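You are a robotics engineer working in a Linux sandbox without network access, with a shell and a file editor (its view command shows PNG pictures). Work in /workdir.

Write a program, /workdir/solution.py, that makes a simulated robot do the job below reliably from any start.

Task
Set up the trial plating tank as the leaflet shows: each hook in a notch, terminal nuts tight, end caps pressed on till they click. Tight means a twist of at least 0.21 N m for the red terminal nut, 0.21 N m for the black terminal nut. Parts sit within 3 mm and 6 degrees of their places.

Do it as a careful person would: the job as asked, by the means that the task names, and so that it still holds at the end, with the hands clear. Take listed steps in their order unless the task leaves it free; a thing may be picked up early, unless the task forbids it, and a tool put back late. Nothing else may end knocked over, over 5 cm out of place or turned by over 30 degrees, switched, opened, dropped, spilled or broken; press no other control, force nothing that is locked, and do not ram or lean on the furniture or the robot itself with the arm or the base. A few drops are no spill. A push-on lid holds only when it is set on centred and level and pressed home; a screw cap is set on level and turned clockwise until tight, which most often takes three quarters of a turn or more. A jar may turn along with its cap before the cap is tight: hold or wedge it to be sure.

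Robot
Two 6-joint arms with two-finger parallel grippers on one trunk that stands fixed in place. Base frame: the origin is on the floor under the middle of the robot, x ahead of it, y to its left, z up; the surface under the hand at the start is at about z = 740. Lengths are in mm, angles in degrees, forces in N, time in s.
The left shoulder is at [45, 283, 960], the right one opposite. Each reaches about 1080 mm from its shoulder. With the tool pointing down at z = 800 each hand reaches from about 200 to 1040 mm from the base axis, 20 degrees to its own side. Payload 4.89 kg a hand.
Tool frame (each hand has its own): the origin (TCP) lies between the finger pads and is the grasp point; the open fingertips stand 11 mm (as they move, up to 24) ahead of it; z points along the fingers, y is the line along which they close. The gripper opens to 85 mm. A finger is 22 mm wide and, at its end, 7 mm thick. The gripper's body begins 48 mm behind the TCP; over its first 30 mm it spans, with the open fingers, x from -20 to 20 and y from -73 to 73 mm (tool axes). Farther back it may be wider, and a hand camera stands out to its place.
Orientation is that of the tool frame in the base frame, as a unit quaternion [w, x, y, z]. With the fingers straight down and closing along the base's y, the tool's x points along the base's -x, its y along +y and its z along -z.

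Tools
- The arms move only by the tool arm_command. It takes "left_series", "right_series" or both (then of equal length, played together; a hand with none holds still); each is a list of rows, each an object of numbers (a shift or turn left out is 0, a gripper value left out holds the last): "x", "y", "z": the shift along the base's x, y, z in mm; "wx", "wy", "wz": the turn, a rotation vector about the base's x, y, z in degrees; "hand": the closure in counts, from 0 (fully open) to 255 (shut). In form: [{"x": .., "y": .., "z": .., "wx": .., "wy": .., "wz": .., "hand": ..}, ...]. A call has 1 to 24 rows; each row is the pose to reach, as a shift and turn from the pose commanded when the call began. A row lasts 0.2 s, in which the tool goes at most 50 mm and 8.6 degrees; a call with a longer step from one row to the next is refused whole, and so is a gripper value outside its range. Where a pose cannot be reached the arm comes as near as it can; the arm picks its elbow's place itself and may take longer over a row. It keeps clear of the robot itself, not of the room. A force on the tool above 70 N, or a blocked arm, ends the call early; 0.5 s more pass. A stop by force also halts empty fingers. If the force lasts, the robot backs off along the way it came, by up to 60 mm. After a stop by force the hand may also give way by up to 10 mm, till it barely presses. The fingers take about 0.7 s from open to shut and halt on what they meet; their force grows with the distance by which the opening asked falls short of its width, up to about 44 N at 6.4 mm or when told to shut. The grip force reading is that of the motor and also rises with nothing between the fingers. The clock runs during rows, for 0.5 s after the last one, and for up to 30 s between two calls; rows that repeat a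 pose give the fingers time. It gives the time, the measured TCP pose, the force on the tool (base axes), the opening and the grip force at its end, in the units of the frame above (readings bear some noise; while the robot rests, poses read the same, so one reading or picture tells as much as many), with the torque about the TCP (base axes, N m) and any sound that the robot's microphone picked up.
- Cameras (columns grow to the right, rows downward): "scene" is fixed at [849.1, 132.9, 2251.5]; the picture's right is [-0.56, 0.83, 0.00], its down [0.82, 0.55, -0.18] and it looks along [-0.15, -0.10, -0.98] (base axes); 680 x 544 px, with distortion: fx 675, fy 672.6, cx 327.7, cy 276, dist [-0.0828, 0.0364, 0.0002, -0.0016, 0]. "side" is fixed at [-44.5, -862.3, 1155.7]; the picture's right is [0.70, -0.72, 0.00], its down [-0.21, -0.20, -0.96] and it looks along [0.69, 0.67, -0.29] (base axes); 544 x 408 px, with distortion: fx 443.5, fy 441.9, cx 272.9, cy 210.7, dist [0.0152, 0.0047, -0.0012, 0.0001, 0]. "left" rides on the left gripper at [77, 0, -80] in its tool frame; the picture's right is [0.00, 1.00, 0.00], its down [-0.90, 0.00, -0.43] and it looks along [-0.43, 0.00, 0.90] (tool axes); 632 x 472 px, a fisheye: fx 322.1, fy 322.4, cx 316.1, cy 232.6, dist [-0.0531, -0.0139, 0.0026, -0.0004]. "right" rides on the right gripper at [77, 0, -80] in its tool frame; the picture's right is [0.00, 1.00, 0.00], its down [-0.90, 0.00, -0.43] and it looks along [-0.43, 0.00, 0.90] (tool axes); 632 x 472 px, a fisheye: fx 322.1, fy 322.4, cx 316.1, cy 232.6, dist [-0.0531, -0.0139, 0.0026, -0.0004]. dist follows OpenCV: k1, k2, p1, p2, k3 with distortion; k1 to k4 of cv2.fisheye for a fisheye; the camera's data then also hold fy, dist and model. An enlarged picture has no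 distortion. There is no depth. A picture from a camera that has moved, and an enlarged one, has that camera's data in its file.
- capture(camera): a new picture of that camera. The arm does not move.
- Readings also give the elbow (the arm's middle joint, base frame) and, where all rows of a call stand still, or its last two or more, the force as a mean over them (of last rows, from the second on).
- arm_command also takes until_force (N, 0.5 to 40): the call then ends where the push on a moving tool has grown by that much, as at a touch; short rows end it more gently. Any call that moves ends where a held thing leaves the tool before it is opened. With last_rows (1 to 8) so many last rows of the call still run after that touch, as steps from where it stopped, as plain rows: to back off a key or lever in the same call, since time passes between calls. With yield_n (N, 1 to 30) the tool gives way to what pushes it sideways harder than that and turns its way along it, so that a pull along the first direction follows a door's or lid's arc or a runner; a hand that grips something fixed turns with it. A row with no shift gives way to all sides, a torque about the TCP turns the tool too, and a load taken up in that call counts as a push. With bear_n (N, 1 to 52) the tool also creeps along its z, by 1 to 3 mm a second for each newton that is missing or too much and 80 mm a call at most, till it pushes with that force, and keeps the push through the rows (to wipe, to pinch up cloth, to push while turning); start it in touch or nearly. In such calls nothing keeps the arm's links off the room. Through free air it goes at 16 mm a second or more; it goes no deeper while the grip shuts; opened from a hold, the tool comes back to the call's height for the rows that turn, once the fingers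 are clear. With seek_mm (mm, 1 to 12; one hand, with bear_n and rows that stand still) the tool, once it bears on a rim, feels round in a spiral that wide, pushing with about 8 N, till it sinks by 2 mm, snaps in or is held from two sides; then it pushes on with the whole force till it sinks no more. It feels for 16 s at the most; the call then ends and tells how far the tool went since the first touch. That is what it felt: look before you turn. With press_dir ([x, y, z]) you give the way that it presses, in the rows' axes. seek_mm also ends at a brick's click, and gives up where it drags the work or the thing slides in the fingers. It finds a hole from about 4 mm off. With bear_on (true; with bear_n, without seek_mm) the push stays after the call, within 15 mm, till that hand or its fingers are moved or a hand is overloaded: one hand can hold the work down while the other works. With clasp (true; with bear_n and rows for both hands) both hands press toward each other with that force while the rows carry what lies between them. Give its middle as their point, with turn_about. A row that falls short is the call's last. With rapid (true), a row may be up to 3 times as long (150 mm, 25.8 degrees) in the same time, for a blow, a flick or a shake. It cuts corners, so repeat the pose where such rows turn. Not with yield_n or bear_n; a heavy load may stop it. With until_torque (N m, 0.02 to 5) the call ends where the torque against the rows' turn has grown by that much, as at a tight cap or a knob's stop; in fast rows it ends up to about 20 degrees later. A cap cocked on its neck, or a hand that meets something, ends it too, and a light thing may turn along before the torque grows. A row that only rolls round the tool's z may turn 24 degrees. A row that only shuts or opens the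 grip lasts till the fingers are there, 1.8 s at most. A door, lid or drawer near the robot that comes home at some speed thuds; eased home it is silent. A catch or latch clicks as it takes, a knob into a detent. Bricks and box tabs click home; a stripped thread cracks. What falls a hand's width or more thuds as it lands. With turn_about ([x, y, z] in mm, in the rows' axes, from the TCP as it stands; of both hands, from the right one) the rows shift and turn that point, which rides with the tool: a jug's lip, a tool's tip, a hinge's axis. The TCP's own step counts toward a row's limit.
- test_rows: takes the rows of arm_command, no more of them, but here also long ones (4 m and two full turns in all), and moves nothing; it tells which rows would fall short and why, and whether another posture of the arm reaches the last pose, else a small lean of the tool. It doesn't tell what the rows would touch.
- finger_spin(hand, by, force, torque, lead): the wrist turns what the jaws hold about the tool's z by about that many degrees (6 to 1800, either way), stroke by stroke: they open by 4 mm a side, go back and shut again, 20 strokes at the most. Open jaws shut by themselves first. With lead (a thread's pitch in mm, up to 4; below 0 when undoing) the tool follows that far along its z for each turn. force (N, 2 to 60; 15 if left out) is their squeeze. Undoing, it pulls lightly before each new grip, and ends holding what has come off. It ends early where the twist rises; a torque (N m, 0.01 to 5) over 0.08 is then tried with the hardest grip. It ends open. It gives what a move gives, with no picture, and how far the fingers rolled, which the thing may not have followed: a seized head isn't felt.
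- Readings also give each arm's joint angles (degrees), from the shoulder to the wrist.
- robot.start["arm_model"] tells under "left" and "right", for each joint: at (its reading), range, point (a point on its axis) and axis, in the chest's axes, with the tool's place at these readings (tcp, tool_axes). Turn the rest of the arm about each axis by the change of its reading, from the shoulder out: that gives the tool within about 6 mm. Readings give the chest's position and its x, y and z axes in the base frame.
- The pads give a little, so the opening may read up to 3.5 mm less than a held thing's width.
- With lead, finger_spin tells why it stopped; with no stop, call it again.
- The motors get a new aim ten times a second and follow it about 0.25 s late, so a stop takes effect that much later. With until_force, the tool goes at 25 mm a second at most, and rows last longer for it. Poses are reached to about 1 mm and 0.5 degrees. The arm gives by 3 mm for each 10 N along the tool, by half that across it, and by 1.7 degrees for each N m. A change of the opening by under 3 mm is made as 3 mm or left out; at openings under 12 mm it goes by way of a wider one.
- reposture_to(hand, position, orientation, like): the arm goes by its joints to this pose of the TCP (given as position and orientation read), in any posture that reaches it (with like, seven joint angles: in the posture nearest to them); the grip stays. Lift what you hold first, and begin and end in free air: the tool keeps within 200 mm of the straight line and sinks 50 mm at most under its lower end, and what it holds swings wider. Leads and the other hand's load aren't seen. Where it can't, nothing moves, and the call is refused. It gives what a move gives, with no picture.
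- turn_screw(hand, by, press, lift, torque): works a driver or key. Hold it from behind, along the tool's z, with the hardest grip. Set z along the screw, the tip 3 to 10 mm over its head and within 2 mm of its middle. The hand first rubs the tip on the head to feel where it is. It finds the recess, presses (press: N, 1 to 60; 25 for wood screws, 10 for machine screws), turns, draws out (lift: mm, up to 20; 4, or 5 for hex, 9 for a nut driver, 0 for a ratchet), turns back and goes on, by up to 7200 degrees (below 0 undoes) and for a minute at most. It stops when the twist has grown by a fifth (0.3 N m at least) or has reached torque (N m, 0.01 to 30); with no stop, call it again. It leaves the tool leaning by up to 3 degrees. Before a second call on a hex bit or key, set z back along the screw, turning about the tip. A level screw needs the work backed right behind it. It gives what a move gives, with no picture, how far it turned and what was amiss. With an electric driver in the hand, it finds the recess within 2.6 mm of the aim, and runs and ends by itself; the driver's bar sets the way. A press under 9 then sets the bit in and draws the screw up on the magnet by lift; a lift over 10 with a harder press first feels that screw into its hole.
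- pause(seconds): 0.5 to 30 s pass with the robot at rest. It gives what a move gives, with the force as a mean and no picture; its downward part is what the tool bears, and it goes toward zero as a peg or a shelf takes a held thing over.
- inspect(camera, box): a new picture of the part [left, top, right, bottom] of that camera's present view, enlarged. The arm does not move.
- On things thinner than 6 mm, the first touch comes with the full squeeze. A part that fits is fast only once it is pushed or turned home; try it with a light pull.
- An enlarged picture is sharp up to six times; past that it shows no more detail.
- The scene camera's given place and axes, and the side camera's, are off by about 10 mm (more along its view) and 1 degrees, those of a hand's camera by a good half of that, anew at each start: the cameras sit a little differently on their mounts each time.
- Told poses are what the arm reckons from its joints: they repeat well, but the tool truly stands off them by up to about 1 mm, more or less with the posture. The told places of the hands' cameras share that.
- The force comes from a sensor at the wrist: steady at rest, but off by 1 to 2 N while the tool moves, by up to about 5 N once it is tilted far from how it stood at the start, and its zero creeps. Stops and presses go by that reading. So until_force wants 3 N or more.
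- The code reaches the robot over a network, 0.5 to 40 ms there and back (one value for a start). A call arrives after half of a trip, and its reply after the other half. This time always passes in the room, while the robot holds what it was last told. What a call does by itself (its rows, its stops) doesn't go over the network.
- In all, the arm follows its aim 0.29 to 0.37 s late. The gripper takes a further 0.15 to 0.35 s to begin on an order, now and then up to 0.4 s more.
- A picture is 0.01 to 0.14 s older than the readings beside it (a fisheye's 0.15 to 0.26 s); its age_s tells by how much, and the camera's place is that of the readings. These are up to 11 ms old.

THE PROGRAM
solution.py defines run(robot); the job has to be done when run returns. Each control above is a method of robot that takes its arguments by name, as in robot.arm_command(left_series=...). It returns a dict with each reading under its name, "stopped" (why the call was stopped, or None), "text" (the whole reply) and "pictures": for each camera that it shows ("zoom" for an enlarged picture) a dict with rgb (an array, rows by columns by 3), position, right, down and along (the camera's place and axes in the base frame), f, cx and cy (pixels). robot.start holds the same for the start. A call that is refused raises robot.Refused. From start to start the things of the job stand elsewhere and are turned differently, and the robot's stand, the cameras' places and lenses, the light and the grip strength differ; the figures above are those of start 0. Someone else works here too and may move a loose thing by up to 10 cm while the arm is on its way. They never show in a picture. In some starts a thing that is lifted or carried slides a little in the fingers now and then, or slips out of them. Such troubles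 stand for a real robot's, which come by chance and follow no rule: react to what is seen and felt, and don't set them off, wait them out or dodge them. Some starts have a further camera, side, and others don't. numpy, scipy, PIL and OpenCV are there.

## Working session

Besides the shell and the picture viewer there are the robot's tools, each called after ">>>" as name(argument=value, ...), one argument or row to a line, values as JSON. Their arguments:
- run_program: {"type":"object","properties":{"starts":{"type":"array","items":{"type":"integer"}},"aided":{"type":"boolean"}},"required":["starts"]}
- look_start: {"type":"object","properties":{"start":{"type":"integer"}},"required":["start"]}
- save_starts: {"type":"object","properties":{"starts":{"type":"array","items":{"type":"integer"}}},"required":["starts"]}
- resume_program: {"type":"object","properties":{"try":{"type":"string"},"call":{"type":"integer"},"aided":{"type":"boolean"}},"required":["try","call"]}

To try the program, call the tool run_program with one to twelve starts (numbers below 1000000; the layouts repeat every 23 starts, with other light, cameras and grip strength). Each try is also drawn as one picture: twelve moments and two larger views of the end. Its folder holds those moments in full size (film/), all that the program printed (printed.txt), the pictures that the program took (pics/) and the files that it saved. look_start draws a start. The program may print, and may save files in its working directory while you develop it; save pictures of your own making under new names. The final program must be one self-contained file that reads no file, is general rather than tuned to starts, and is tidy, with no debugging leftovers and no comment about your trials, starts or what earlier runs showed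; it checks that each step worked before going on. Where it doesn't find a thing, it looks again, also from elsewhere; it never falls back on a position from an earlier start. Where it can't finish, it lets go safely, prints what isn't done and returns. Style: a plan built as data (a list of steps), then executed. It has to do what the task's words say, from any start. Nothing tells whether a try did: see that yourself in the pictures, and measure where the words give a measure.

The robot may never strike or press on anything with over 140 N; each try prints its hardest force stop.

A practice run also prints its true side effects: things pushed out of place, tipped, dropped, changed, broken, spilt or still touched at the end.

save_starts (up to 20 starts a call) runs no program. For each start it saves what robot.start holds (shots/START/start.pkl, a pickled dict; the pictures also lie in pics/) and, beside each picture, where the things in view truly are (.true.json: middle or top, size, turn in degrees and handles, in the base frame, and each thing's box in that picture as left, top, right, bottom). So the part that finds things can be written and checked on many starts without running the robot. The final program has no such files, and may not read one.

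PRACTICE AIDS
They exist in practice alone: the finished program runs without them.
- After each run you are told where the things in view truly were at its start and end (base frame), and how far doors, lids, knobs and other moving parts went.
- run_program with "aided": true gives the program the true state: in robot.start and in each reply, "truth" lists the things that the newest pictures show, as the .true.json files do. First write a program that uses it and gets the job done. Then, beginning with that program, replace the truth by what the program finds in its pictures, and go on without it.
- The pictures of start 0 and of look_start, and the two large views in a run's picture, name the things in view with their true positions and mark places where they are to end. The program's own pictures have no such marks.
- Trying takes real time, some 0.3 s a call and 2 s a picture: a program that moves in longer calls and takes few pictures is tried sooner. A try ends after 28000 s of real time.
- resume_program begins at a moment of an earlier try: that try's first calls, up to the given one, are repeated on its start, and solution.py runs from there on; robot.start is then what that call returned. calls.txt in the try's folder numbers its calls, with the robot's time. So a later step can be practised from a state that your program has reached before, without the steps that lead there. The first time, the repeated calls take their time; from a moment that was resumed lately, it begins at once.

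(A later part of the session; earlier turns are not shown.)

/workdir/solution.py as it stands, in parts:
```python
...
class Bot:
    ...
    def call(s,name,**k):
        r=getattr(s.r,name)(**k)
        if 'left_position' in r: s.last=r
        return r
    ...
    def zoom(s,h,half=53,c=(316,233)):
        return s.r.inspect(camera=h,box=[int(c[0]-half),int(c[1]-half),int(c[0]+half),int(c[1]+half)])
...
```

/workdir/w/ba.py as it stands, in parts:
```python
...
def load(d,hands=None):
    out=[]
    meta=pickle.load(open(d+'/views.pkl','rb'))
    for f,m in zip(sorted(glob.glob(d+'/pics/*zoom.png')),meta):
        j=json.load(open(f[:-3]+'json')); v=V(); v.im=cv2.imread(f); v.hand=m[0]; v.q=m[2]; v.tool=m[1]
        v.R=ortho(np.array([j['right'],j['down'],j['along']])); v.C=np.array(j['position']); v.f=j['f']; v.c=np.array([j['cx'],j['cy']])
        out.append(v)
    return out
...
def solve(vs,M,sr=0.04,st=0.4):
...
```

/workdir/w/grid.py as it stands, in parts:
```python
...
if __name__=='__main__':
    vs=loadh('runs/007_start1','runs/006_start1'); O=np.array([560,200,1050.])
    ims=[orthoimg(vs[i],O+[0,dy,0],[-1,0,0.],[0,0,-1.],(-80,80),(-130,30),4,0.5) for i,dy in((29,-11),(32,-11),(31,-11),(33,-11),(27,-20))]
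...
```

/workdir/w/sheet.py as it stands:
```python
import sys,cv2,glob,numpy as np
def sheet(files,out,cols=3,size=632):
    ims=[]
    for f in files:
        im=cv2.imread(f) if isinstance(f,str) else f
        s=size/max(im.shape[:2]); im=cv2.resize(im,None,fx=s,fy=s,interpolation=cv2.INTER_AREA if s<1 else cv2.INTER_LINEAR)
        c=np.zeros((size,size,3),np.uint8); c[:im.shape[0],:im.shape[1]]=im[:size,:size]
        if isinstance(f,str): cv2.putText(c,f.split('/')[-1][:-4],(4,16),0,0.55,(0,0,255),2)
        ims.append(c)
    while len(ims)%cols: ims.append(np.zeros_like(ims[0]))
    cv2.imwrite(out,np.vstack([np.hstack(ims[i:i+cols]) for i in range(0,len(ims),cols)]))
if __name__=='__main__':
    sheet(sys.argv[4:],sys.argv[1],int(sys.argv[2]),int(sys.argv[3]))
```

View /workdir/w/a.png

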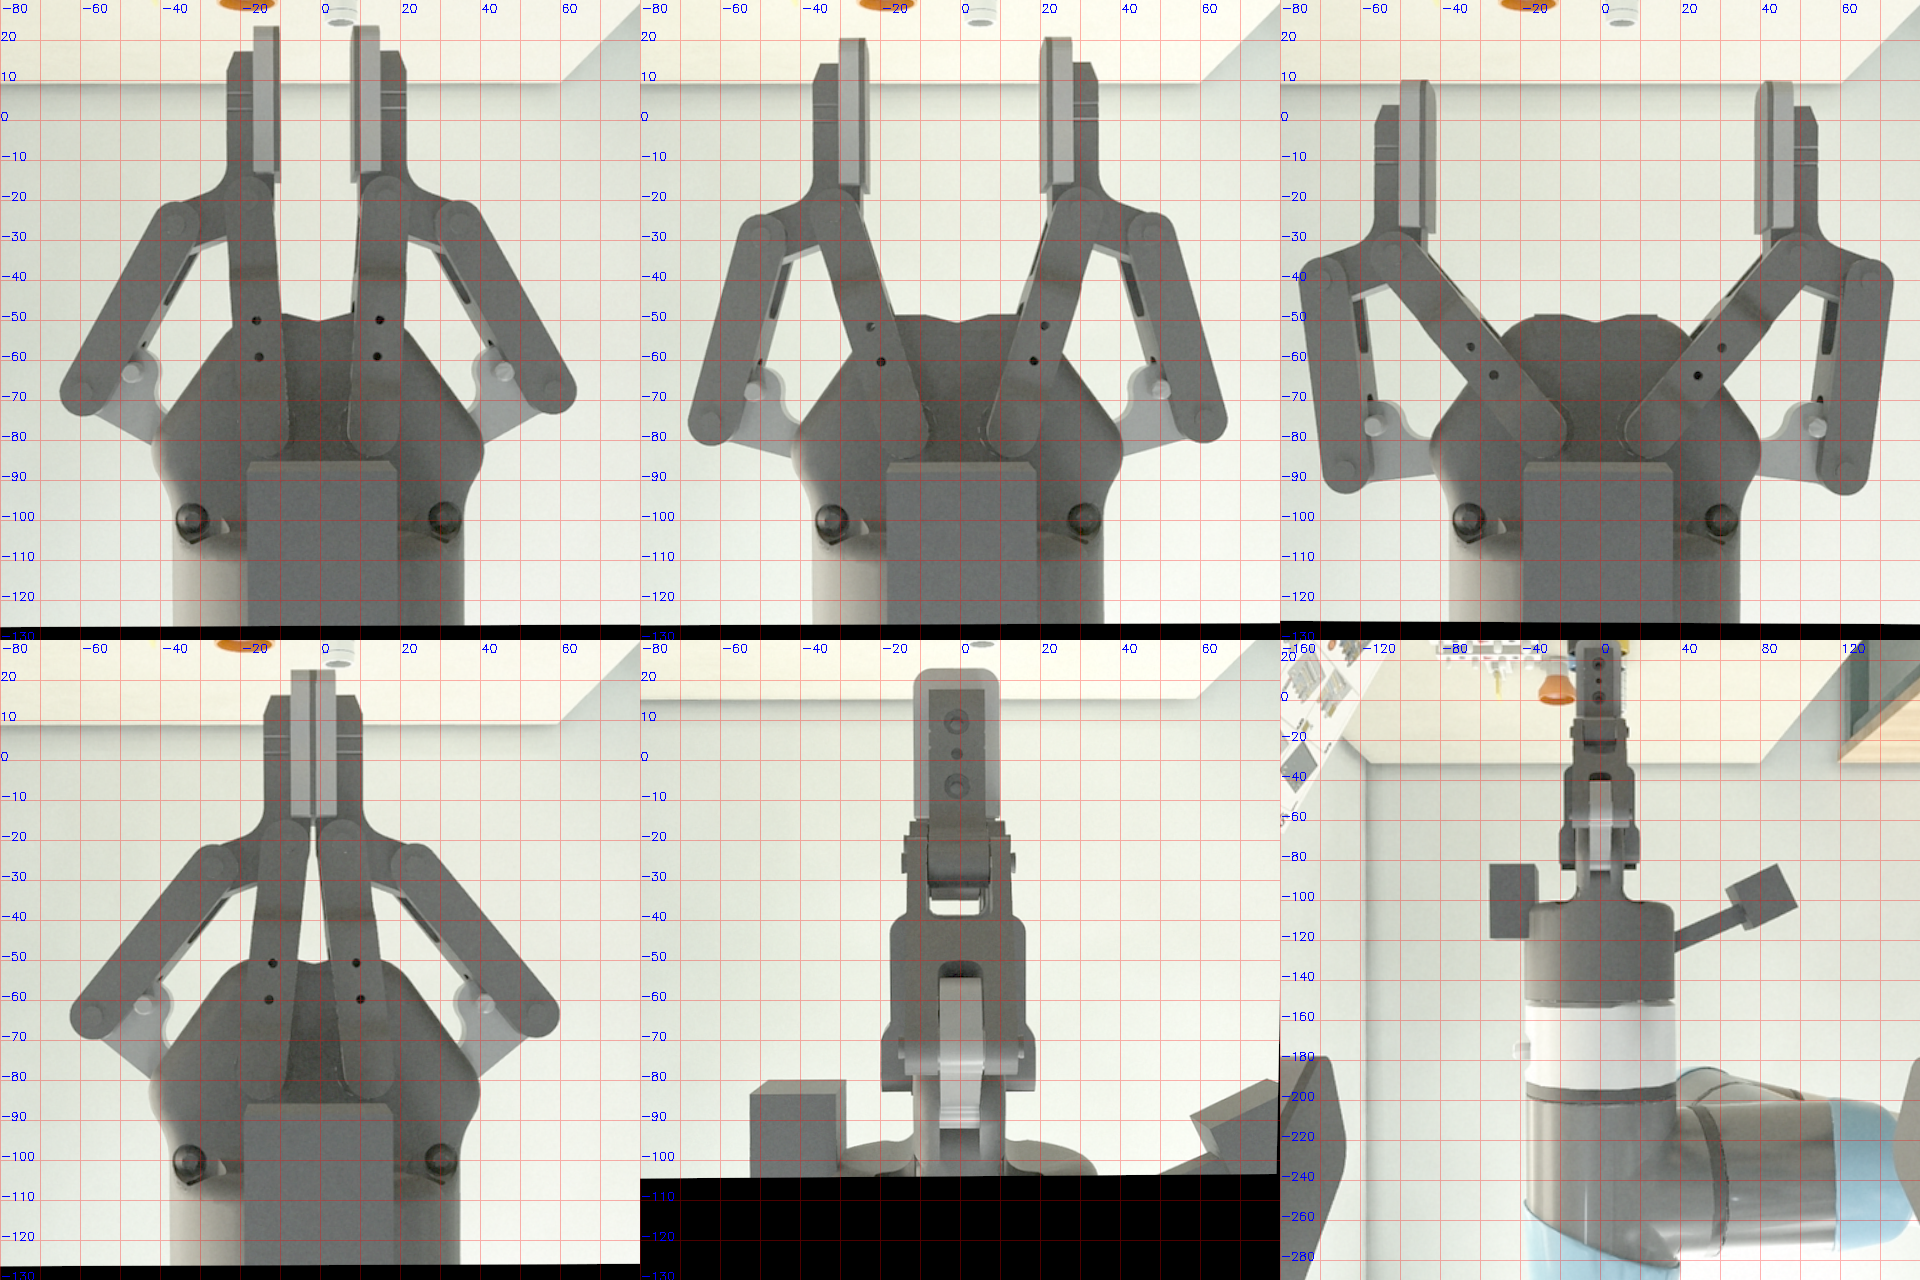

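```bash
mkdir -p /workdir/src; cd /workdir
cat > src/00_head.py <<'E'
"""Set up the trial plating tank as its leaflet shows.

The hand cameras calibrate themselves on a survey of the bench. Edges seen from several sides are
raised to 3-D lines, and models of the parts and fixtures are fitted to them. A list of steps then
takes each part to its seat: look, choose a grip that suits both ends (by way of the bench or the
other hand where none does), carry, seat by feel, and look again to check.

Lengths are in mm, angles in degrees, forces in N. A pose is a 4 x 4 matrix in the base frame.
"""
import itertools
from dataclasses import dataclass, field

import cv2
import numpy as np
from scipy.spatial import cKDTree
from scipy.spatial.transform import Rotation

HANDS = ("right", "left")
EX, EY, EZ = np.eye(3)


class Setback(Exception):
    """A move or a check did not work out; the step may be tried again."""


# ---------------------------------------------------------------------------------------------
# Poses
# ---------------------------------------------------------------------------------------------

def unit(v):
    v = np.asarray(v, float)
    return v / np.maximum(np.linalg.norm(v, axis=-1, keepdims=True), 1e-12)


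def norm(v):
    return np.linalg.norm(v, axis=-1)


def pose(rotation=None, position=(0, 0, 0)):
    rotation = np.eye(3) if rotation is None else np.asarray(rotation, float)
    position = np.asarray(position, float)
    out = np.zeros(np.broadcast_shapes(rotation.shape[:-2], position.shape[:-1]) + (4, 4))
    out[..., :3, :3], out[..., :3, 3], out[..., 3, 3] = rotation, position, 1
    return out


def shift(x=0.0, y=0.0, z=0.0):
    return pose(None, (x, y, z))


def turn(axis, degrees):
    """Turn (or turns, for an array of angles) about an axis through the origin."""
    vectors = np.multiply.outer(np.radians(degrees), unit(axis))
    matrices = Rotation.from_rotvec(vectors.reshape(-1, 3)).as_matrix()
    return pose(matrices.reshape(vectors.shape[:-1] + (3, 3)))


def inverse(T):
    R = np.swapaxes(T[..., :3, :3], -1, -2)
    return pose(R, -(R @ T[..., :3, 3:])[..., 0])


def apply(T, points):
    return np.asarray(points, float) @ np.swapaxes(T[..., :3, :3], -1, -2) + (
        T[..., None, :3, 3] if T.ndim > 2 else T[:3, 3])


def moved(T, by):
    return pose(T[..., :3, :3], T[..., :3, 3] + by)


def rotvec(R):
    return np.degrees(Rotation.from_matrix(R).as_rotvec())


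def frame(z, x):
    """Rotation whose z axis is z and whose x axis is as near to x as can be."""
    z = unit(z)
    y = unit(np.cross(z, x))
    return np.stack([np.cross(y, z), y, z + 0 * y], axis=-1)


def heading(T):
    return np.degrees(np.arctan2(T[1, 0], T[0, 0]))


def bearing(degrees):
    a = np.radians(degrees)
    return np.stack([np.cos(a), np.sin(a), 0 * a], axis=-1)


def angle_between(a, b):
    return np.degrees(np.arccos(np.clip((unit(a) * unit(b)).sum(-1), -1, 1)))


def between(A, B, step=8.0, step_angle=4.0):
    """Poses along the straight way from A to B, without A."""
    d, w = B[:3, 3] - A[:3, 3], rotvec(B[:3, :3] @ A[:3, :3].T)
    n = int(max(1, np.ceil(norm(d) / step), np.ceil(norm(w) / step_angle)))
    s = np.arange(1, n + 1)[:, None] / n
    return pose(Rotation.from_rotvec(np.radians(w) * s).as_matrix() @ A[:3, :3], A[:3, 3] + d * s)


E
cat > src/10_shape.py <<'E'
# ---------------------------------------------------------------------------------------------
# Shapes: unions of boxes and of turned profiles along the local z axis
# ---------------------------------------------------------------------------------------------

def box(x, y, z):
    """Box from three spans; a single number is a half width."""
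    return np.array([(-s, s) if np.isscalar(s) else sorted(s) for s in (x, y, z)], float).T


def rectangle(x, y, z):
    (x0, y0, _), (x1, y1, _) = box(x, y, 0)
    corners = [(x0, y0, z), (x1, y0, z), (x1, y1, z), (x0, y1, z)]
    return [(corners[i - 1], corners[i]) for i in range(4)]


def spread(low, high, pitch):
    n = max(1, int(round((high - low) / pitch)))
    return low + (np.arange(n) + 0.5) * (high - low) / n


class Shape:
    """boxes and rounds (x, y, [(z, radius), ...]) are solid; marks and rings (x, y, z, radius)
    are further edges on their faces; glass is solid too, but shows no edges worth following."""

    def __init__(self, boxes=(), rounds=(), marks=(), rings=(), glass=(), pitch=3.0, grain=2.5):
        self.boxes = np.array(list(boxes) + list(glass)).reshape(-1, 2, 3)
        self.drums = np.array([(x, y, z0, z1, min(r0, r1), max(r0, r1)) for x, y, profile in rounds
                               for (z0, r0), (z1, r1) in zip(profile, profile[1:]) if z1 > z0]).reshape(-1, 6)
        lines = [np.array(m, float) for m in marks] + [e for b in boxes for e in self._real_edges(b)]
        self.lines = np.array(lines).reshape(-1, 2, 3)
        samples = [(a + unit(b - a) * s, unit(b - a)) for a, b in self.lines if norm(b - a) > 2.5
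                   for s in spread(0.7, norm(b - a) - 0.7, pitch)]
        circles = list(rings) + [(x, y, z, r) for x, y, profile in rounds for z, r in profile if r > 1.6]
        for x, y, z, r in circles:
            samples += [((x, y, z) + r * bearing(a), bearing(a + 90))
                        for a in spread(0, 360, min(30, np.degrees(pitch / r)))]
        self.points, self.tangents = np.array(samples).reshape(-1, 2, 3).transpose(1, 0, 2)
        self.flanks = np.array([(x, y, z, np.interp(z, (z0, z1), (r0, r1))) for x, y, profile in rounds
                                for (z0, r0), (z1, r1) in zip(profile, profile[1:]) if z1 - z0 > 4 * abs(r1 - r0) + 2
                                for z in spread(z0 + 0.5, z1 - 0.5, min(pitch, 3))]).reshape(-1, 4)
        hull = [box((x - r, x + r), (y - r, y + r), (z0, z1)) for x, y, z0, z1, _, r in self.drums]
        corners = np.array(list(self.boxes) + hull).reshape(-1, 3)
        self.bounds = np.array([corners.min(0), corners.max(0)])
        self.middle, self.radius = self.bounds.mean(0), norm(self.bounds[1] - self.bounds[0]) / 2
        self.skin = self._skin(grain)

    def _real_edges(self, b):
        """The stretches of a box's edges along which the whole shape has a corner."""
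        for axis in range(3):
            u, v = (axis + 1) % 3, (axis + 2) % 3
            cuts = np.unique(np.clip(self.boxes[:, :, axis], b[0, axis], b[1, axis]))
            for i, j in itertools.product((0, 1), repeat=2):
                line = np.zeros((len(cuts), 3))
                line[:, axis], line[:, u], line[:, v] = cuts, b[i, u], b[j, v]
                filled = sum(self.distance((line[1:] + line[:-1]) / 2 + np.eye(3)[u] * du + np.eye(3)[v] * dv) < 0
                             for du in (-0.1, 0.1) for dv in (-0.1, 0.1))
                flips = np.nonzero(np.diff(np.r_[0, filled % 2, 0]))[0]
                yield from (line[[start, stop]] for start, stop in flips.reshape(-1, 2))

    def _skin(self, grain):
        """Points over the surface, about four grains apart, for collision tests of a carried part."""
        points = []
        for b in self.boxes:
            steps = [np.linspace(lo, hi, 2 + int((hi - lo) / (4 * grain))) for lo, hi in b.T]
            grid = np.array(list(itertools.product(*steps)))
            points += list(grid[((grid == b[0]) | (grid == b[1])).any(1)])
        for x, y, z0, z1, _, r in self.drums:
            points += [(x, y, z) + r * bearing(a) for z in np.linspace(z0, z1, 2 + int((z1 - z0) / (3 * grain)))
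                       for a in range(0, 360, 30 if r > 8 else 90)]
        return np.array(points)

    def distance(self, points):
        """Signed distance of points (in the shape's frame) from its surface."""
        p = np.asarray(points, np.float32)
        x, y, z = p[..., 0], p[..., 1], p[..., 2]
        best = np.full(p.shape[:-1], 1e6, np.float32)
        gaps = [[np.abs(v - float(lo + hi) / 2) - float(hi - lo) / 2 for v, lo, hi in zip((x, y, z), *b)]
                for b in self.boxes]
        gaps += [[np.hypot(x - cx, y - cy) - r, np.abs(z - (z0 + z1) / 2) - (z1 - z0) / 2]
                 for cx, cy, z0, z1, _, r in self.drums.tolist()]
        for gap in gaps:
            outside = np.sqrt(sum(np.maximum(g, 0) ** 2 for g in gap))
            best = np.minimum(best, outside + np.minimum(np.maximum.reduce(gap), 0))
        return best

    def hides(self, points, eye, inset=0.25):
        """Which sight lines from the points to the eye (both in the shape's frame) cross the shape."""
        d = eye - points
        d[np.abs(d) < 1e-9] = 1e-9
        hidden = np.zeros(len(points), bool)
        if len(self.boxes):
            a = (self.boxes[:, None, 0] + inset - points) / d
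            b = (self.boxes[:, None, 1] - inset - points) / d
            enter, leave = np.minimum(a, b).max(2), np.maximum(a, b).min(2)
            hidden |= (np.maximum(enter, 0) < np.minimum(leave, 1)).any(0)
        if len(self.drums):
            x, y, z0, z1, r, _ = self.drums.T[:, :, None]
            a, b = (z0 + 0.1 - points[:, 2]) / d[:, 2], (z1 - 0.1 - points[:, 2]) / d[:, 2]
            enter, leave = np.maximum(np.minimum(a, b), 0), np.minimum(np.maximum(a, b), 1)
            px, py = points[:, 0] - x, points[:, 1] - y
            t = np.clip(-(px * d[:, 0] + py * d[:, 1]) / (d[:, 0] ** 2 + d[:, 1] ** 2), enter, leave)
            hidden |= ((enter < leave) & (np.hypot(px + t * d[:, 0], py + t * d[:, 1]) < r - inset)).any(0)
        return hidden

    def outline(self, eye):
        """Points and tangents of the edges that an eye (in the shape's frame) sees."""
        points, tangents = self.points, self.tangents
        if len(self.flanks):
            axis, r = self.flanks[:, :3], self.flanks[:, 3:]
            toward = (eye - axis) * (1, 1, 0)
            c = np.minimum(r / np.maximum(norm(toward), 1e-6)[:, None], 1)
            near, side = axis + unit(toward) * r * c, np.cross(EZ, unit(toward)) * r * np.sqrt(1 - c * c)
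            points = np.vstack([points, near + side, near - side])
            tangents = np.vstack([tangents, np.tile(EZ, (2 * len(axis), 1))])
        seen = ~self.hides(points, eye) & (np.abs((unit(eye - points) * tangents).sum(1)) < 0.96)
        return points[seen], tangents[seen]


@dataclass(eq=False)
class Thing:
    kind: str
    shape: Shape
    pose: np.ndarray
    score: float = 0.0
    seat: object = None
    failed: list = field(default_factory=list)

    @property
    def middle(self):
        return apply(self.pose, self.shape.middle)


E
cat > src/20_fit.py <<'E'
# ---------------------------------------------------------------------------------------------
# Pictures, and fitting a shape to their edges
# ---------------------------------------------------------------------------------------------

class View:
    """An enlarged (undistorted) picture with its camera's pose; blinds hide part of it."""

    def __init__(self, picture, hand):
        u, _, v = np.linalg.svd(np.array([picture["right"], picture["down"], picture["along"]], float).T)
        self.told = self.pose = pose(u @ v, picture["position"])
        self.hand, self.rgb, self.blinds = hand, picture["rgb"], []
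        self.f, self.centre = picture["f"], np.array([picture["cx"], picture["cy"]], float)
        self.size = np.array(self.rgb.shape[1::-1])
        self._slopes = None

    @property
    def eye(self):
        return self.pose[:3, 3]

    def project(self, points):
        """Pixels and depths of points."""
        p = (points - self.eye) @ self.pose[:3, :3]
        return p[..., :2] / np.maximum(p[..., 2:], 1e-3) * self.f + self.centre, p[..., 2]

    def rays(self, pixels):
        flat = (pixels - self.centre) / self.f
        return unit(np.concatenate([flat, np.ones(flat.shape[:-1] + (1,))], -1)) @ self.pose[:3, :3].T

    def holds(self, points, border=3.0):
        pixels, depth = self.project(points)
        return (depth > 20) & (pixels > border).all(-1) & (pixels < self.size - 1 - border).all(-1)

    def sees(self, points, others):
        """Which points are in the picture and not hidden by any of the other things."""
        seen = self.holds(points)
        if not seen.any():
            return seen
        middle = points[seen].mean(0)
        reach, way = norm(points[seen] - middle).max(), self.eye - middle
        for other in itertools.chain(self.blinds, others):
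            offset = other.middle - middle
            if norm(offset - way * np.clip(offset @ way / (way @ way), 0, 1)) < reach + other.shape.radius:
                local = inverse(other.pose)
                seen[seen] = ~other.shape.hides(apply(local, points[seen]), apply(local, self.eye))
        return seen

    def lab(self):
        return cv2.cvtColor(self.rgb.astype(np.float32) / 255, cv2.COLOR_RGB2Lab)

    def slopes(self):
        """Structure tensor of the colours, in units of the picture's own grain."""
        if self._slopes is None:
            image = cv2.GaussianBlur(np.sqrt(self.rgb.astype(np.float32) + 12) * 24, (0, 0), 0.8)
            gx, gy = (cv2.Scharr(image, cv2.CV_32F, *order, scale=1 / 32) for order in ((1, 0), (0, 1)))
            tensor = np.dstack([(gx * gx).sum(2), (gx * gy).sum(2), (gy * gy).sum(2)])
            grain = np.percentile(tensor[::3, ::3, 0] + tensor[::3, ::3, 2], 40) + 0.5
            self._slopes = (np.clip(tensor / grain, -6e4, 6e4)).astype(np.float16)
        return self._slopes

    def edges_near(self, pixels, normals, reach):
        """Offset (along the normals) and worth (0..1) of the likeliest edge within about reach pixels."""
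        span = int(np.ceil(min(2.2 * reach, 40))) + 1
        steps = np.arange(-span, span + 1, dtype=np.float32)
        at = (pixels[:, None] + normals[:, None] * steps[:, None]).astype(np.float32)
        low = np.clip(np.floor(at.min((0, 1))).astype(int) - 1, 0, self.size - 2)
        high = np.clip(np.ceil(at.max((0, 1))).astype(int) + 2, low + 2, self.size)
        window = self.slopes()[low[1]:high[1], low[0]:high[0]].astype(np.float32)
        J = cv2.remap(window, at - low.astype(np.float32), None, cv2.INTER_LINEAR)
        nx, ny = normals[:, :1], normals[:, 1:]
        across = J[..., 0] * nx * nx + 2 * J[..., 1] * nx * ny + J[..., 2] * ny * ny
        along = J[..., 0] + J[..., 2] - across
        size = np.sqrt(np.maximum(across, 0))
        before, here, after = size[:, :-2], size[:, 1:-1], size[:, 2:]
        peak = (here >= before) & (here > after)
        offset = steps[1:-1] + np.where(peak, (before - after) / (2 * (before - 2 * here + after) - 1e-6), 0)
        clean = np.sqrt(np.maximum(across - 6 * along - 1.5, 0))[:, 1:-1]
        worth = peak * clean / (clean + 1.5) * np.exp(-0.5 * (offset / reach) ** 2)
        best = np.arange(len(pixels)), worth.argmax(1)
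        return offset[best], worth[best]


def edge_terms(view, points, tangents, pivot, reach):
    """Offsets (mm) of the picture's edges from these points, their worth, and how a small shift
    and turn (radians) about the pivot would move the points."""
    pixels, depth = view.project(points)
    ahead = unit(view.project(points + 0.1 * tangents)[0] - pixels)
    normals = np.c_[-ahead[:, 1], ahead[:, 0]]
    scale = view.f / depth
    offset, worth = view.edges_near(pixels, normals, max(reach * np.median(scale), 0.8))
    across = np.c_[normals, -((pixels - view.centre) * normals).sum(1) / view.f] @ view.pose[:3, :3].T
    return offset / scale, worth, np.c_[across, np.cross(points - pivot, across)]


def visible_edges(shape, T, view, others=(), thin=1):
    points, tangents = shape.outline(apply(inverse(T), view.eye))
    points, tangents = points[::thin], tangents[::thin]
    seen = view.sees(apply(T, points), others)
    return points[seen], tangents[seen]


def nudged(T, step, pivot):
    R = Rotation.from_rotvec(step[3:]).as_matrix()
    return pose(R, pivot + step[:3] - R @ pivot) @ T


FREE = (20, 20, 20, 30, 30, 30)
STANDING = (20, 20, 1, 0.01, 0.01, 30)


def fit(shape, T, views, others=(), reaches=(2, 1, 0.5), slack=FREE, axes=np.eye(3), pivot=None, thin=1):
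    """Pull a shape's pose onto the edges in the views. slack is how far it may stray along and
    about the axes. Gives the pose and, for each view, the share of edge found and its length."""
    pivot = apply(T, shape.middle) if pivot is None else pivot
    basis = np.kron(np.eye(2), axes)
    prior = basis @ np.diag(1 / np.r_[slack[:3], np.radians(slack[3:])] ** 2) @ basis.T
    strayed, tally = np.zeros(6), np.zeros((len(views), 2))
    for stage, reach in enumerate(reaches):
        if stage % 2 == 0:
            edges = [visible_edges(shape, T, view, others, thin) for view in views]
        for _ in range(2):
            terms = {i: edge_terms(view, apply(T, points), tangents @ T[:3, :3].T, pivot, reach)
                     for i, (view, (points, tangents)) in enumerate(zip(views, edges)) if len(points) > 2}
            if not terms:
                return T, tally
            offset, worth, J = (np.concatenate(column) for column in zip(*terms.values()))
            step = np.zeros(6)
            for _ in range(3):
                weight = worth / (1 + ((offset - J @ step) / (0.7 * reach)) ** 2) / (4 * reach ** 2)
                step = np.linalg.solve(J.T @ (J * weight[:, None]) + prior, J.T @ (weight * offset) - prior @ strayed)
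            T, strayed = nudged(T, step, pivot + strayed[:3]), strayed + step
    for i, (_, worth, _) in terms.items():
        tally[i] = worth.mean(), len(worth) * thin
    return T, tally


def support(tally):
    """One figure for how well the edges of a fit were found: about 0.6 if true, under 0.3 if false."""
    return float(tally[:, 0] @ tally[:, 1] / (tally[:, 1].sum() + 25))


E
cat > w/mk.py <<'E'
import glob,sys
def source(): return ''.join(open(f).read() for f in sorted(glob.glob('/workdir/src/*.py')))
if __name__=='__main__':
    s=source()
    for f in sys.argv[1:]: s+='\n\n'+open(f).read()
    open('/workdir/solution.py','w').write(s.rstrip()+'\n'); compile(s,'solution.py','exec'); print(s.count('\n'),'lines')
E
cat > w/lib.py <<'E'
import glob,json,pickle,sys,time,os,types
sys.path.insert(0,'/workdir/w')
import mk
open('/workdir/w/_sol.py','w').write(mk.source())
from _sol import *
import _sol
from sheet import sheet
np.set_printoptions(precision=2,suppress=True,linewidth=170)
def loadview(f,hand='right'):
    j=json.load(open(f[:-3]+'json')); j['rgb']=cv2.imread(f)[:,:,::-1].copy(); v=View(j,hand); v.name=f; return v
def oldviews(d,cal,hands=None):
    x=pickle.load(open(cal+'/ba.pkl','rb'))[0]; fs=sorted(glob.glob(d+'/pics/*zoom.png'))
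    if hands is None: hands=[m[0] for m in pickle.load(open(d+'/views.pkl','rb'))]
    out=[]
    for f,h in zip(fs,hands):
        v=loadview(f,h); e=x[:6] if h=='right' else x[6:12]
        v.pose=v.told@pose(Rotation.from_rotvec(e[:3]).as_matrix().T,e[3:]); out.append(v)
    return out
def draw(v,things,others=(),crop=None,up=1):
    im=v.rgb[:,:,::-1].copy(); im=cv2.resize(im,None,fx=up,fy=up,interpolation=cv2.INTER_CUBIC); allp=[]
    for k,t in enumerate(things):
        p,_=visible_edges(t.shape,t.pose,v,[o for o in others if o is not t])
        px=(v.project(apply(t.pose,p))[0]+0.5)*up-0.5; allp+=list(px)
        for q in px: cv2.circle(im,tuple((q*16).astype(int)),20,[(255,0,255),(0,255,0),(255,128,0),(0,0,255)][k%4],-1,cv2.LINE_AA,4)
    if crop and allp:
        a=np.array(allp); c=(a.min(0)+a.max(0))/2; h=int((a.max(0)-a.min(0)).max()/2*1.15+10)
        im=cv2.getRectSubPix(im,(2*h,2*h),tuple(map(float,c)))
    return im
def truth(s):
    seen={}
    for f in glob.glob(f'/workdir/shots/{s%23}/pics/*.true.json'):
        for th in json.load(open(f))['things']: seen[(th['name'],tuple(th['centre']))]=th
    return list(seen.values())
E
cat > w/dimfit.py <<'E'
from lib import *
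def dimfit(make,P,insts,reaches=(2,2,1,1,0.6,0.4,0.3,0.3),fixed=(),slack=FREE):
    """insts: list of [T, views]; joint fit of dims P and poses"""
    P=dict(P); names=[k for k in P if k not in fixed]
    for reach in reaches:
        S=make(**P); rows=[];ws=[];rs=[]; n=len(names); alt=[make(**{**P,k:P[k]+0.02}) for k in names]
        for ii,(T,views) in enumerate(insts):
            for v in views:
                eye=apply(inverse(T),v.eye); p,t=visible_edges(S,T,v)
                if len(p)<4: continue
                off,w,J=edge_terms(v,apply(T,p),t@T[:3,:3].T,apply(T,S.middle),reach)
                D=np.zeros((len(p),n+6*len(insts))); D[:,n+6*ii:n+6*ii+6]=J
                for k,A in enumerate(alt):
                    q,_=A.outline(eye); d,j=cKDTree(q).query(p); m=(q[j]-p)/0.02; m[d>0.1]=0
                    D[:,k]=((m@T[:3,:3].T)*J[:,:3]).sum(1)
                rows.append(D); ws.append(w); rs.append(off)
        D,w,r=np.vstack(rows),np.concatenate(ws),np.concatenate(rs)
        pr=np.diag(np.r_[np.full(n,0.3*reach**2),np.tile(1/np.r_[slack[:3],np.radians(slack[3:])]**2,len(insts))]); st=np.zeros(D.shape[1])
        for _ in range(4):
            W=w/(1+((r-D@st)/(0.7*reach))**2); st=np.linalg.solve(D.T@(D*W[:,None])+pr,D.T@(W*r))
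        for k,s in zip(names,st): P[k]+=s
        for ii,ins in enumerate(insts): ins[0]=nudged(ins[0],st[n+6*ii:n+6*ii+6],apply(ins[0],S.middle))
    print(' '.join('%s=%.2f'%kv for kv in P.items()),'| score %.2f'%w.mean())
    return make(**P)
def tpose(c,yaw,tilt,mid):
    T=turn(EZ,yaw)@turn(EX,tilt); T[:3,3]=np.array(c)-T[:3,:3]@mid; return T
A=oldviews('runs/005_start1','runs/006_start1',['right']*19+['left']*8)
B=oldviews('runs/007_start1','runs/006_start1'); C=oldviews('runs/006_start1','runs/006_start1')
E
cat > w/d1.py <<'E'
from dimfit import *
# hanger frame: origin = middle of the hook's roof, z up, plate on +y
def hanger(w=10,d=11.5,h=14,s=3,sl=34,lip=15,pw=19,pl=68,t=1.5,py=10):
    return Shape([box(w,d,(0,h)),box(w,(d-s,d),(-sl,0)),box(w,(-d,s-d),(-lip,0)),box(pw,(py-t/2,py+t/2),(-sl-pl,-sl))])
P=dict(w=10,d=11.5,h=14,s=3,sl=34,lip=15,pw=19,pl=68,t=1.5,py=10)
S=hanger(**P); print(S.middle); ims=[]
def best(S,c,views,yaws,tilts):
    res=[]
    for yaw in yaws:
        for tilt in tilts:
            for roll in (0,90,180,270):
                T=turn(EZ,yaw)@turn(EX,tilt)@turn(EZ,roll); T[:3,3]=np.array(c)-T[:3,:3]@S.middle
                T,ta=fit(S,T,views,reaches=(5,3,2,1,0.5)); res.append((support(ta),yaw,tilt,roll,T))
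    res.sort(key=lambda r:-r[0]); print([np.round(r[:4],2) for r in res[:3]]); return res[0][4]
ins=[[best(S,(467,-106,761),A[:3],(0,180,-9,171),(90,)),A[:3]],[best(S,(522,-407,752),A[3:6],(78,-102),(90,)),A[3:6]+A[8:9]]]
S1=dimfit(hanger,P,ins); print(ins[0][0],ins[1][0])
P['t']=4; S=hanger(**P)
i2=[[best(S,(507,-483,745),A[6:9],(153,-27),(78,)),A[5:9]]]
S2=dimfit(hanger,P,i2); print(i2[0][0],apply(i2[0][0],S2.middle))
ims=[draw(v,[Thing('',S1,ins[0][0])]) for v in A[:3]]+[draw(v,[Thing('',S1,ins[1][0]),Thing('',S2,i2[0][0])]) for v in (A[5],A[7],A[8])]
sheet(ims,'w/a.png',3,632)
E
time python3 w/d1.py
```

```text
[  0.   0. -44.]
[array([  0.7, 180. ,  90. , 270. ]), array([  0.7, 171. ,  90. , 270. ]), array([ 0.34,  0.  , 90.  , 90.  ])]
[array([   0.74, -102.  ,   90.  ,  180.  ]), array([   0.37, -102.  ,   90.  ,    0.  ]), array([   0.3, -102. ,   90. ,   90. ])]
w=9.89 d=11.67 h=12.23 s=3.82 sl=35.46 lip=14.19 pw=18.79 pl=67.74 t=1.68 py=9.77 | score 0.72
[[ -0.02  -0.99   0.15 475.15]
 [ -0.18   0.16   0.97 -61.07]
 [ -0.98  -0.    -0.19 752.12]
 [  0.     0.     0.     1.  ]] [[   0.21    0.     -0.98  479.  ]
 [   0.98    0.      0.21 -397.02]
 [   0.     -1.     -0.    750.98]
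 [   0.      0.      0.      1.  ]]
[array([  0.71, 153.  ,  78.  ,   0.  ]), array([  0.47, 153.  ,  78.  , 180.  ]), array([  0.27, 153.  ,  78.  ,  90.  ])]
w=9.79 d=11.77 h=12.66 s=3.70 sl=35.06 lip=15.22 pw=18.61 pl=67.37 t=3.71 py=9.92 | score 0.74
[[  -0.89   -0.11    0.44  528.09]
 [   0.45   -0.19    0.87 -442.99]
 [  -0.01    0.98    0.21  754.11]
 [   0.      0.      0.      1.  ]] [ 508.39 -482.15  744.47]
real	0m7.347s
user	0m7.233s
sys	0m0.215s
```

View /workdir/w/a.png

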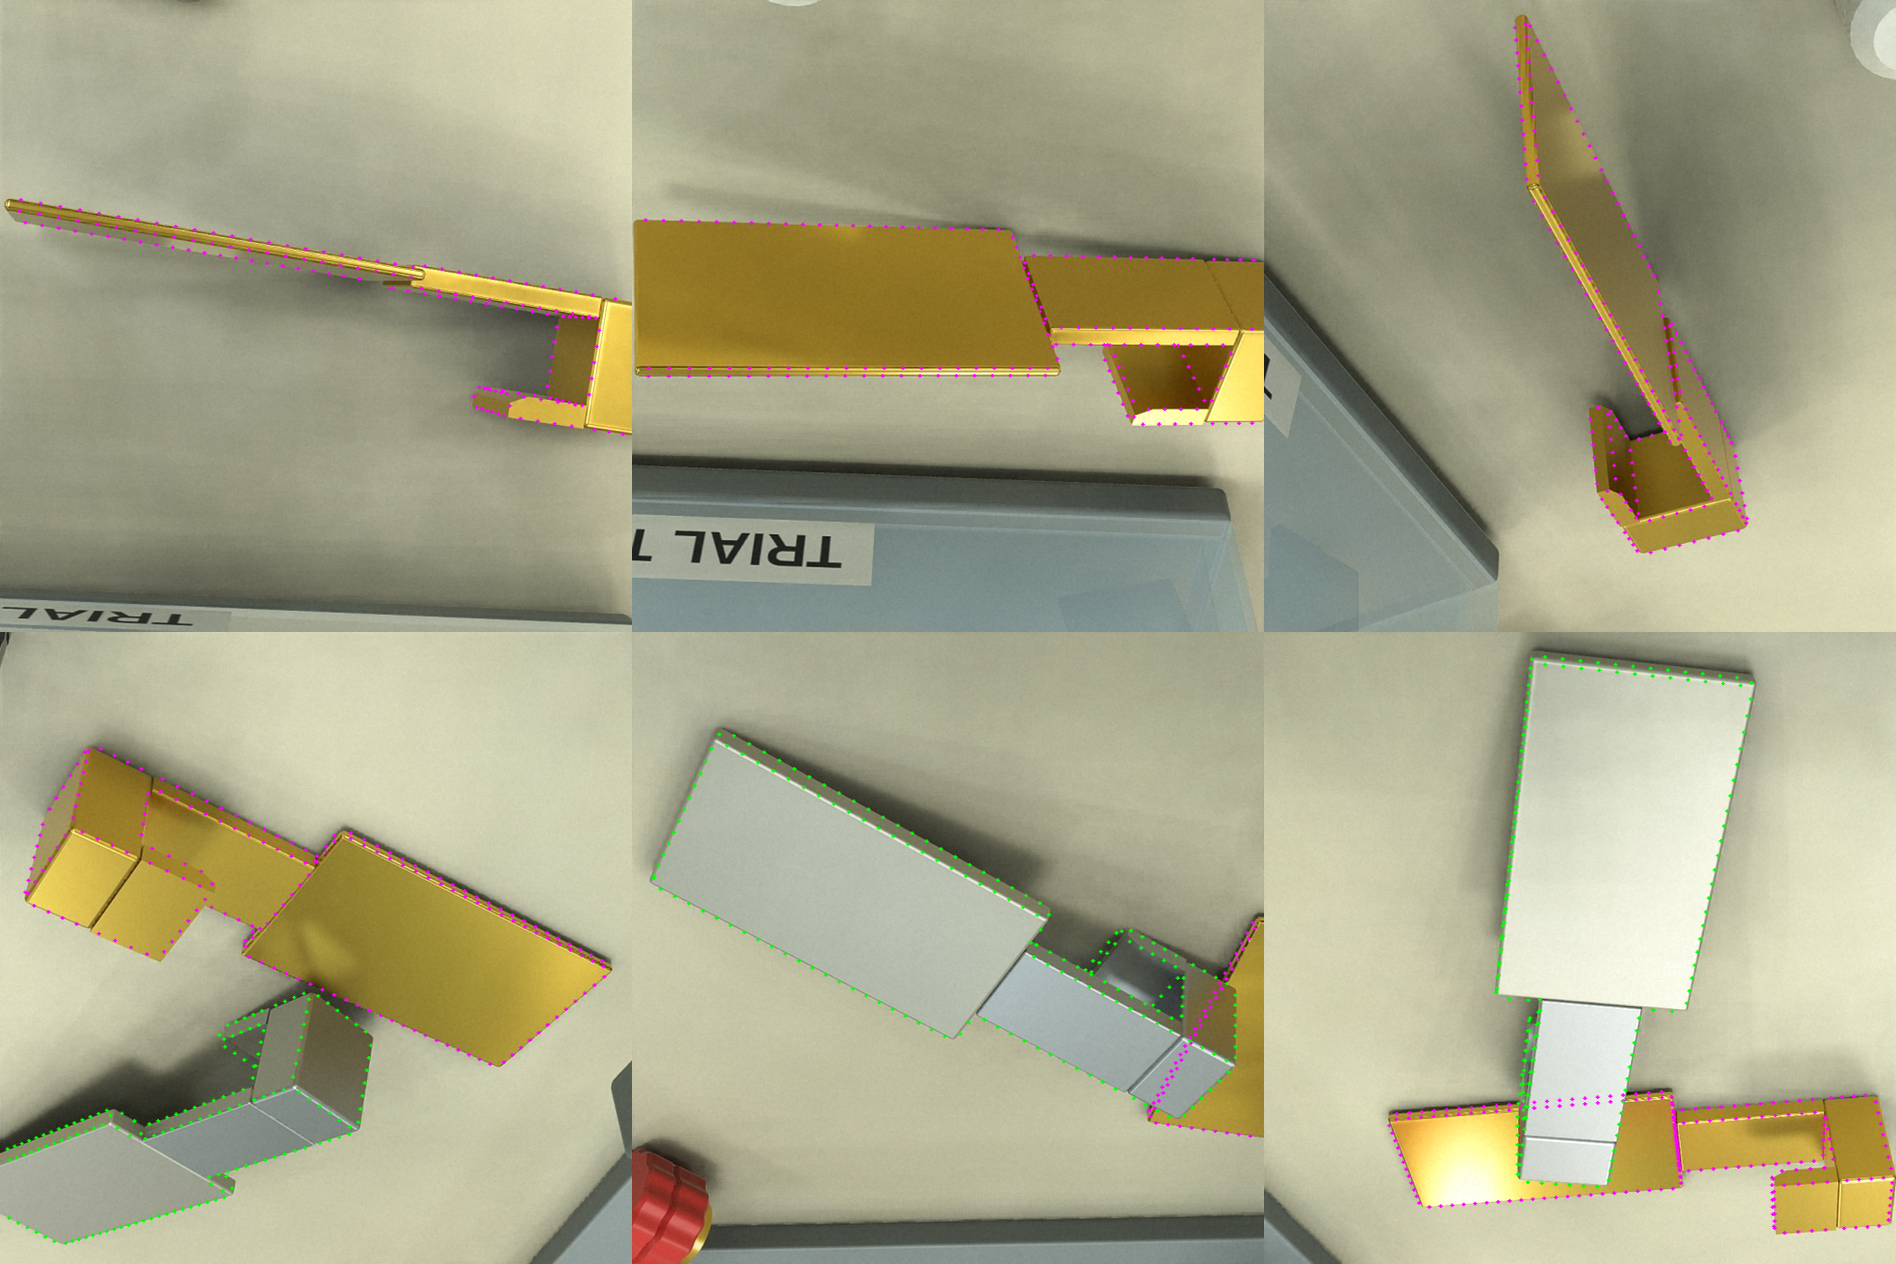

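```bash
cd /workdir; cat > w/d2.py <<'E'
from dimfit import *
def tank(X=145,Y0=-104.3,Y1=104.6,xi=107,yd=57.6,top=123,zu=115,fr=-98,fz=119,bx=125,by=99,bz=12,px=126,pw=17,ph=20,ym=-24.3,dy=50,sx=125,sr=4,sz=142,sc=2.5,st=3,pr=4,pz=141,pc=3,pt=2.6,hx=70,hy=80,r1=8,r2=4.3,r3=8.7):
    rounds=[]
    for s in(-1,1):
        for k in(-1,0,1):
            if (s>0)==(k!=0): rounds.append((s*sx,ym+k*dy,[(top,sr),(sz-sc,sr),(sz,st)]))
            else: rounds.append((s*sx,ym+k*dy,[(top,pr),(pz-pc,pr),(pz,pt)]))
    return Shape([box((xi,X),(Y0,yd),(zu,top)),box((-X,-xi),(Y0,yd),(zu,top)),box(X,(yd,Y1),(zu,top)),box(xi,(Y0,fr),(zu,fz)),box(bx,(Y0,by),(0,bz))],rounds,
        marks=sum([rectangle((s*(px-pw),s*(px+pw)),(ym+k*dy-ph,ym+k*dy+ph),top) for s,k in((1,-1),(1,1),(-1,0))],[]),
        rings=[(-hx,hy,top,r1),(0,hy,top,r2),(hx,hy,top,r3)],pitch=2)
import inspect
def defaults(f): return {k:v.default for k,v in inspect.signature(f).parameters.items()}
ins=[[turn(EZ,0)@pose(turn(EZ,-93)[:3,:3],(621,-178,740)),B[:12]+A[13:16]+C]]
ins[0][0],ta=fit(tank(),ins[0][0],ins[0][1],reaches=(4,2,1))
S=dimfit(tank,defaults(tank),ins,fixed=('top','ym'),reaches=(1.5,1,1,0.6,0.4,0.3)); print(ins[0][0]); TK=Thing('',S,ins[0][0])
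ims=[draw(v,[TK]) for v in (B[2],B[6],B[8])]
def abar(L=137,e=117,ew=10,eh=10,w=7,bh=10,H=15,r0=105,n0=28,n1=52,hr=4.7,hx=125,rw=7):
    return Shape([box((e,L),ew,(0,eh)),box((-L,-e),ew,(0,eh)),box(e,w,(0,bh)),box(n0,rw,(bh,H)),box((n1,r0),rw,(bh,H)),box((-r0,-n1),rw,(bh,H))],rings=[(hx,0,eh,hr),(-hx,0,eh,hr)],pitch=2)
def cbar(L=137,e=117,ew=10,eh=10,w=7,bh=10,H=15,r0=100,n0=12,n1=48,n2=72,hr=4.7,hx=125,rw=7):
    return Shape([box((e,L),ew,(0,eh)),box((-L,-e),ew,(0,eh)),box(e,w,(0,bh))]+[box((s*a,s*b),rw,(bh,H)) for s in(-1,1) for a,b in((n0,n1),(n2,r0))],rings=[(hx,0,eh,hr),(-hx,0,eh,hr)],pitch=2)
VB=[B[12],B[14],B[15],B[17],A[19],A[20],A[23]]+C[9:]
ins=[[pose(turn(EZ,8)[:3,:3],(655,64,754)),VB]]; S=dimfit(abar,{**defaults(abar),'e':113},ins,reaches=(3,3,2,2,1,1,0.6,0.4,0.3)); AB=Thing('',S,ins[0][0]); print(ins[0][0][:3,3])
ins=[[pose(turn(EZ,8)[:3,:3],(649,105,754)),VB]]; S=dimfit(cbar,{**defaults(cbar),'e':113},ins,reaches=(3,3,2,2,1,1,0.6,0.4,0.3)); CB=Thing('',S,ins[0][0]); print(ins[0][0][:3,3])
ims+=[draw(v,[AB,CB]) for v in (A[20],B[14],B[17])]
sheet(ims,'w/a.png',3,632)
E
time python3 w/d2.py
```

```text
X=144.99 Y0=-104.31 Y1=104.69 xi=107.36 yd=57.56 top=123.00 zu=115.15 fr=-98.74 fz=118.61 bx=124.50 by=99.31 bz=11.82 px=126.23 pw=16.90 ph=19.90 ym=-24.30 dy=50.04 sx=125.21 sr=3.82 sz=142.22 sc=1.70 st=2.95 pr=3.84 pz=142.01 pc=1.89 pt=2.90 hx=69.92 hy=78.82 r1=7.77 r2=3.71 r3=8.65 | score 0.62
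[[  -0.04    1.     -0.    622.53]
 [  -1.     -0.04    0.   -177.73]
 [   0.      0.      1.    739.53]
 [   0.      0.      0.      1.  ]]
L=136.55 e=112.60 ew=10.01 eh=9.63 w=6.67 bh=8.28 H=15.06 r0=109.51 n0=27.56 n1=51.89 hr=4.21 hx=124.77 rw=6.53 | score 0.56
[655.1   64.25 754.88]
L=136.59 e=112.61 ew=10.02 eh=9.63 w=6.53 bh=8.06 H=14.69 r0=97.94 n0=12.13 n1=47.37 n2=72.21 hr=4.24 hx=124.66 rw=6.65 | score 0.51
[648.85 105.94 755.  ]
real	0m50.971s
user	0m53.522s
sys	0m0.220s
```

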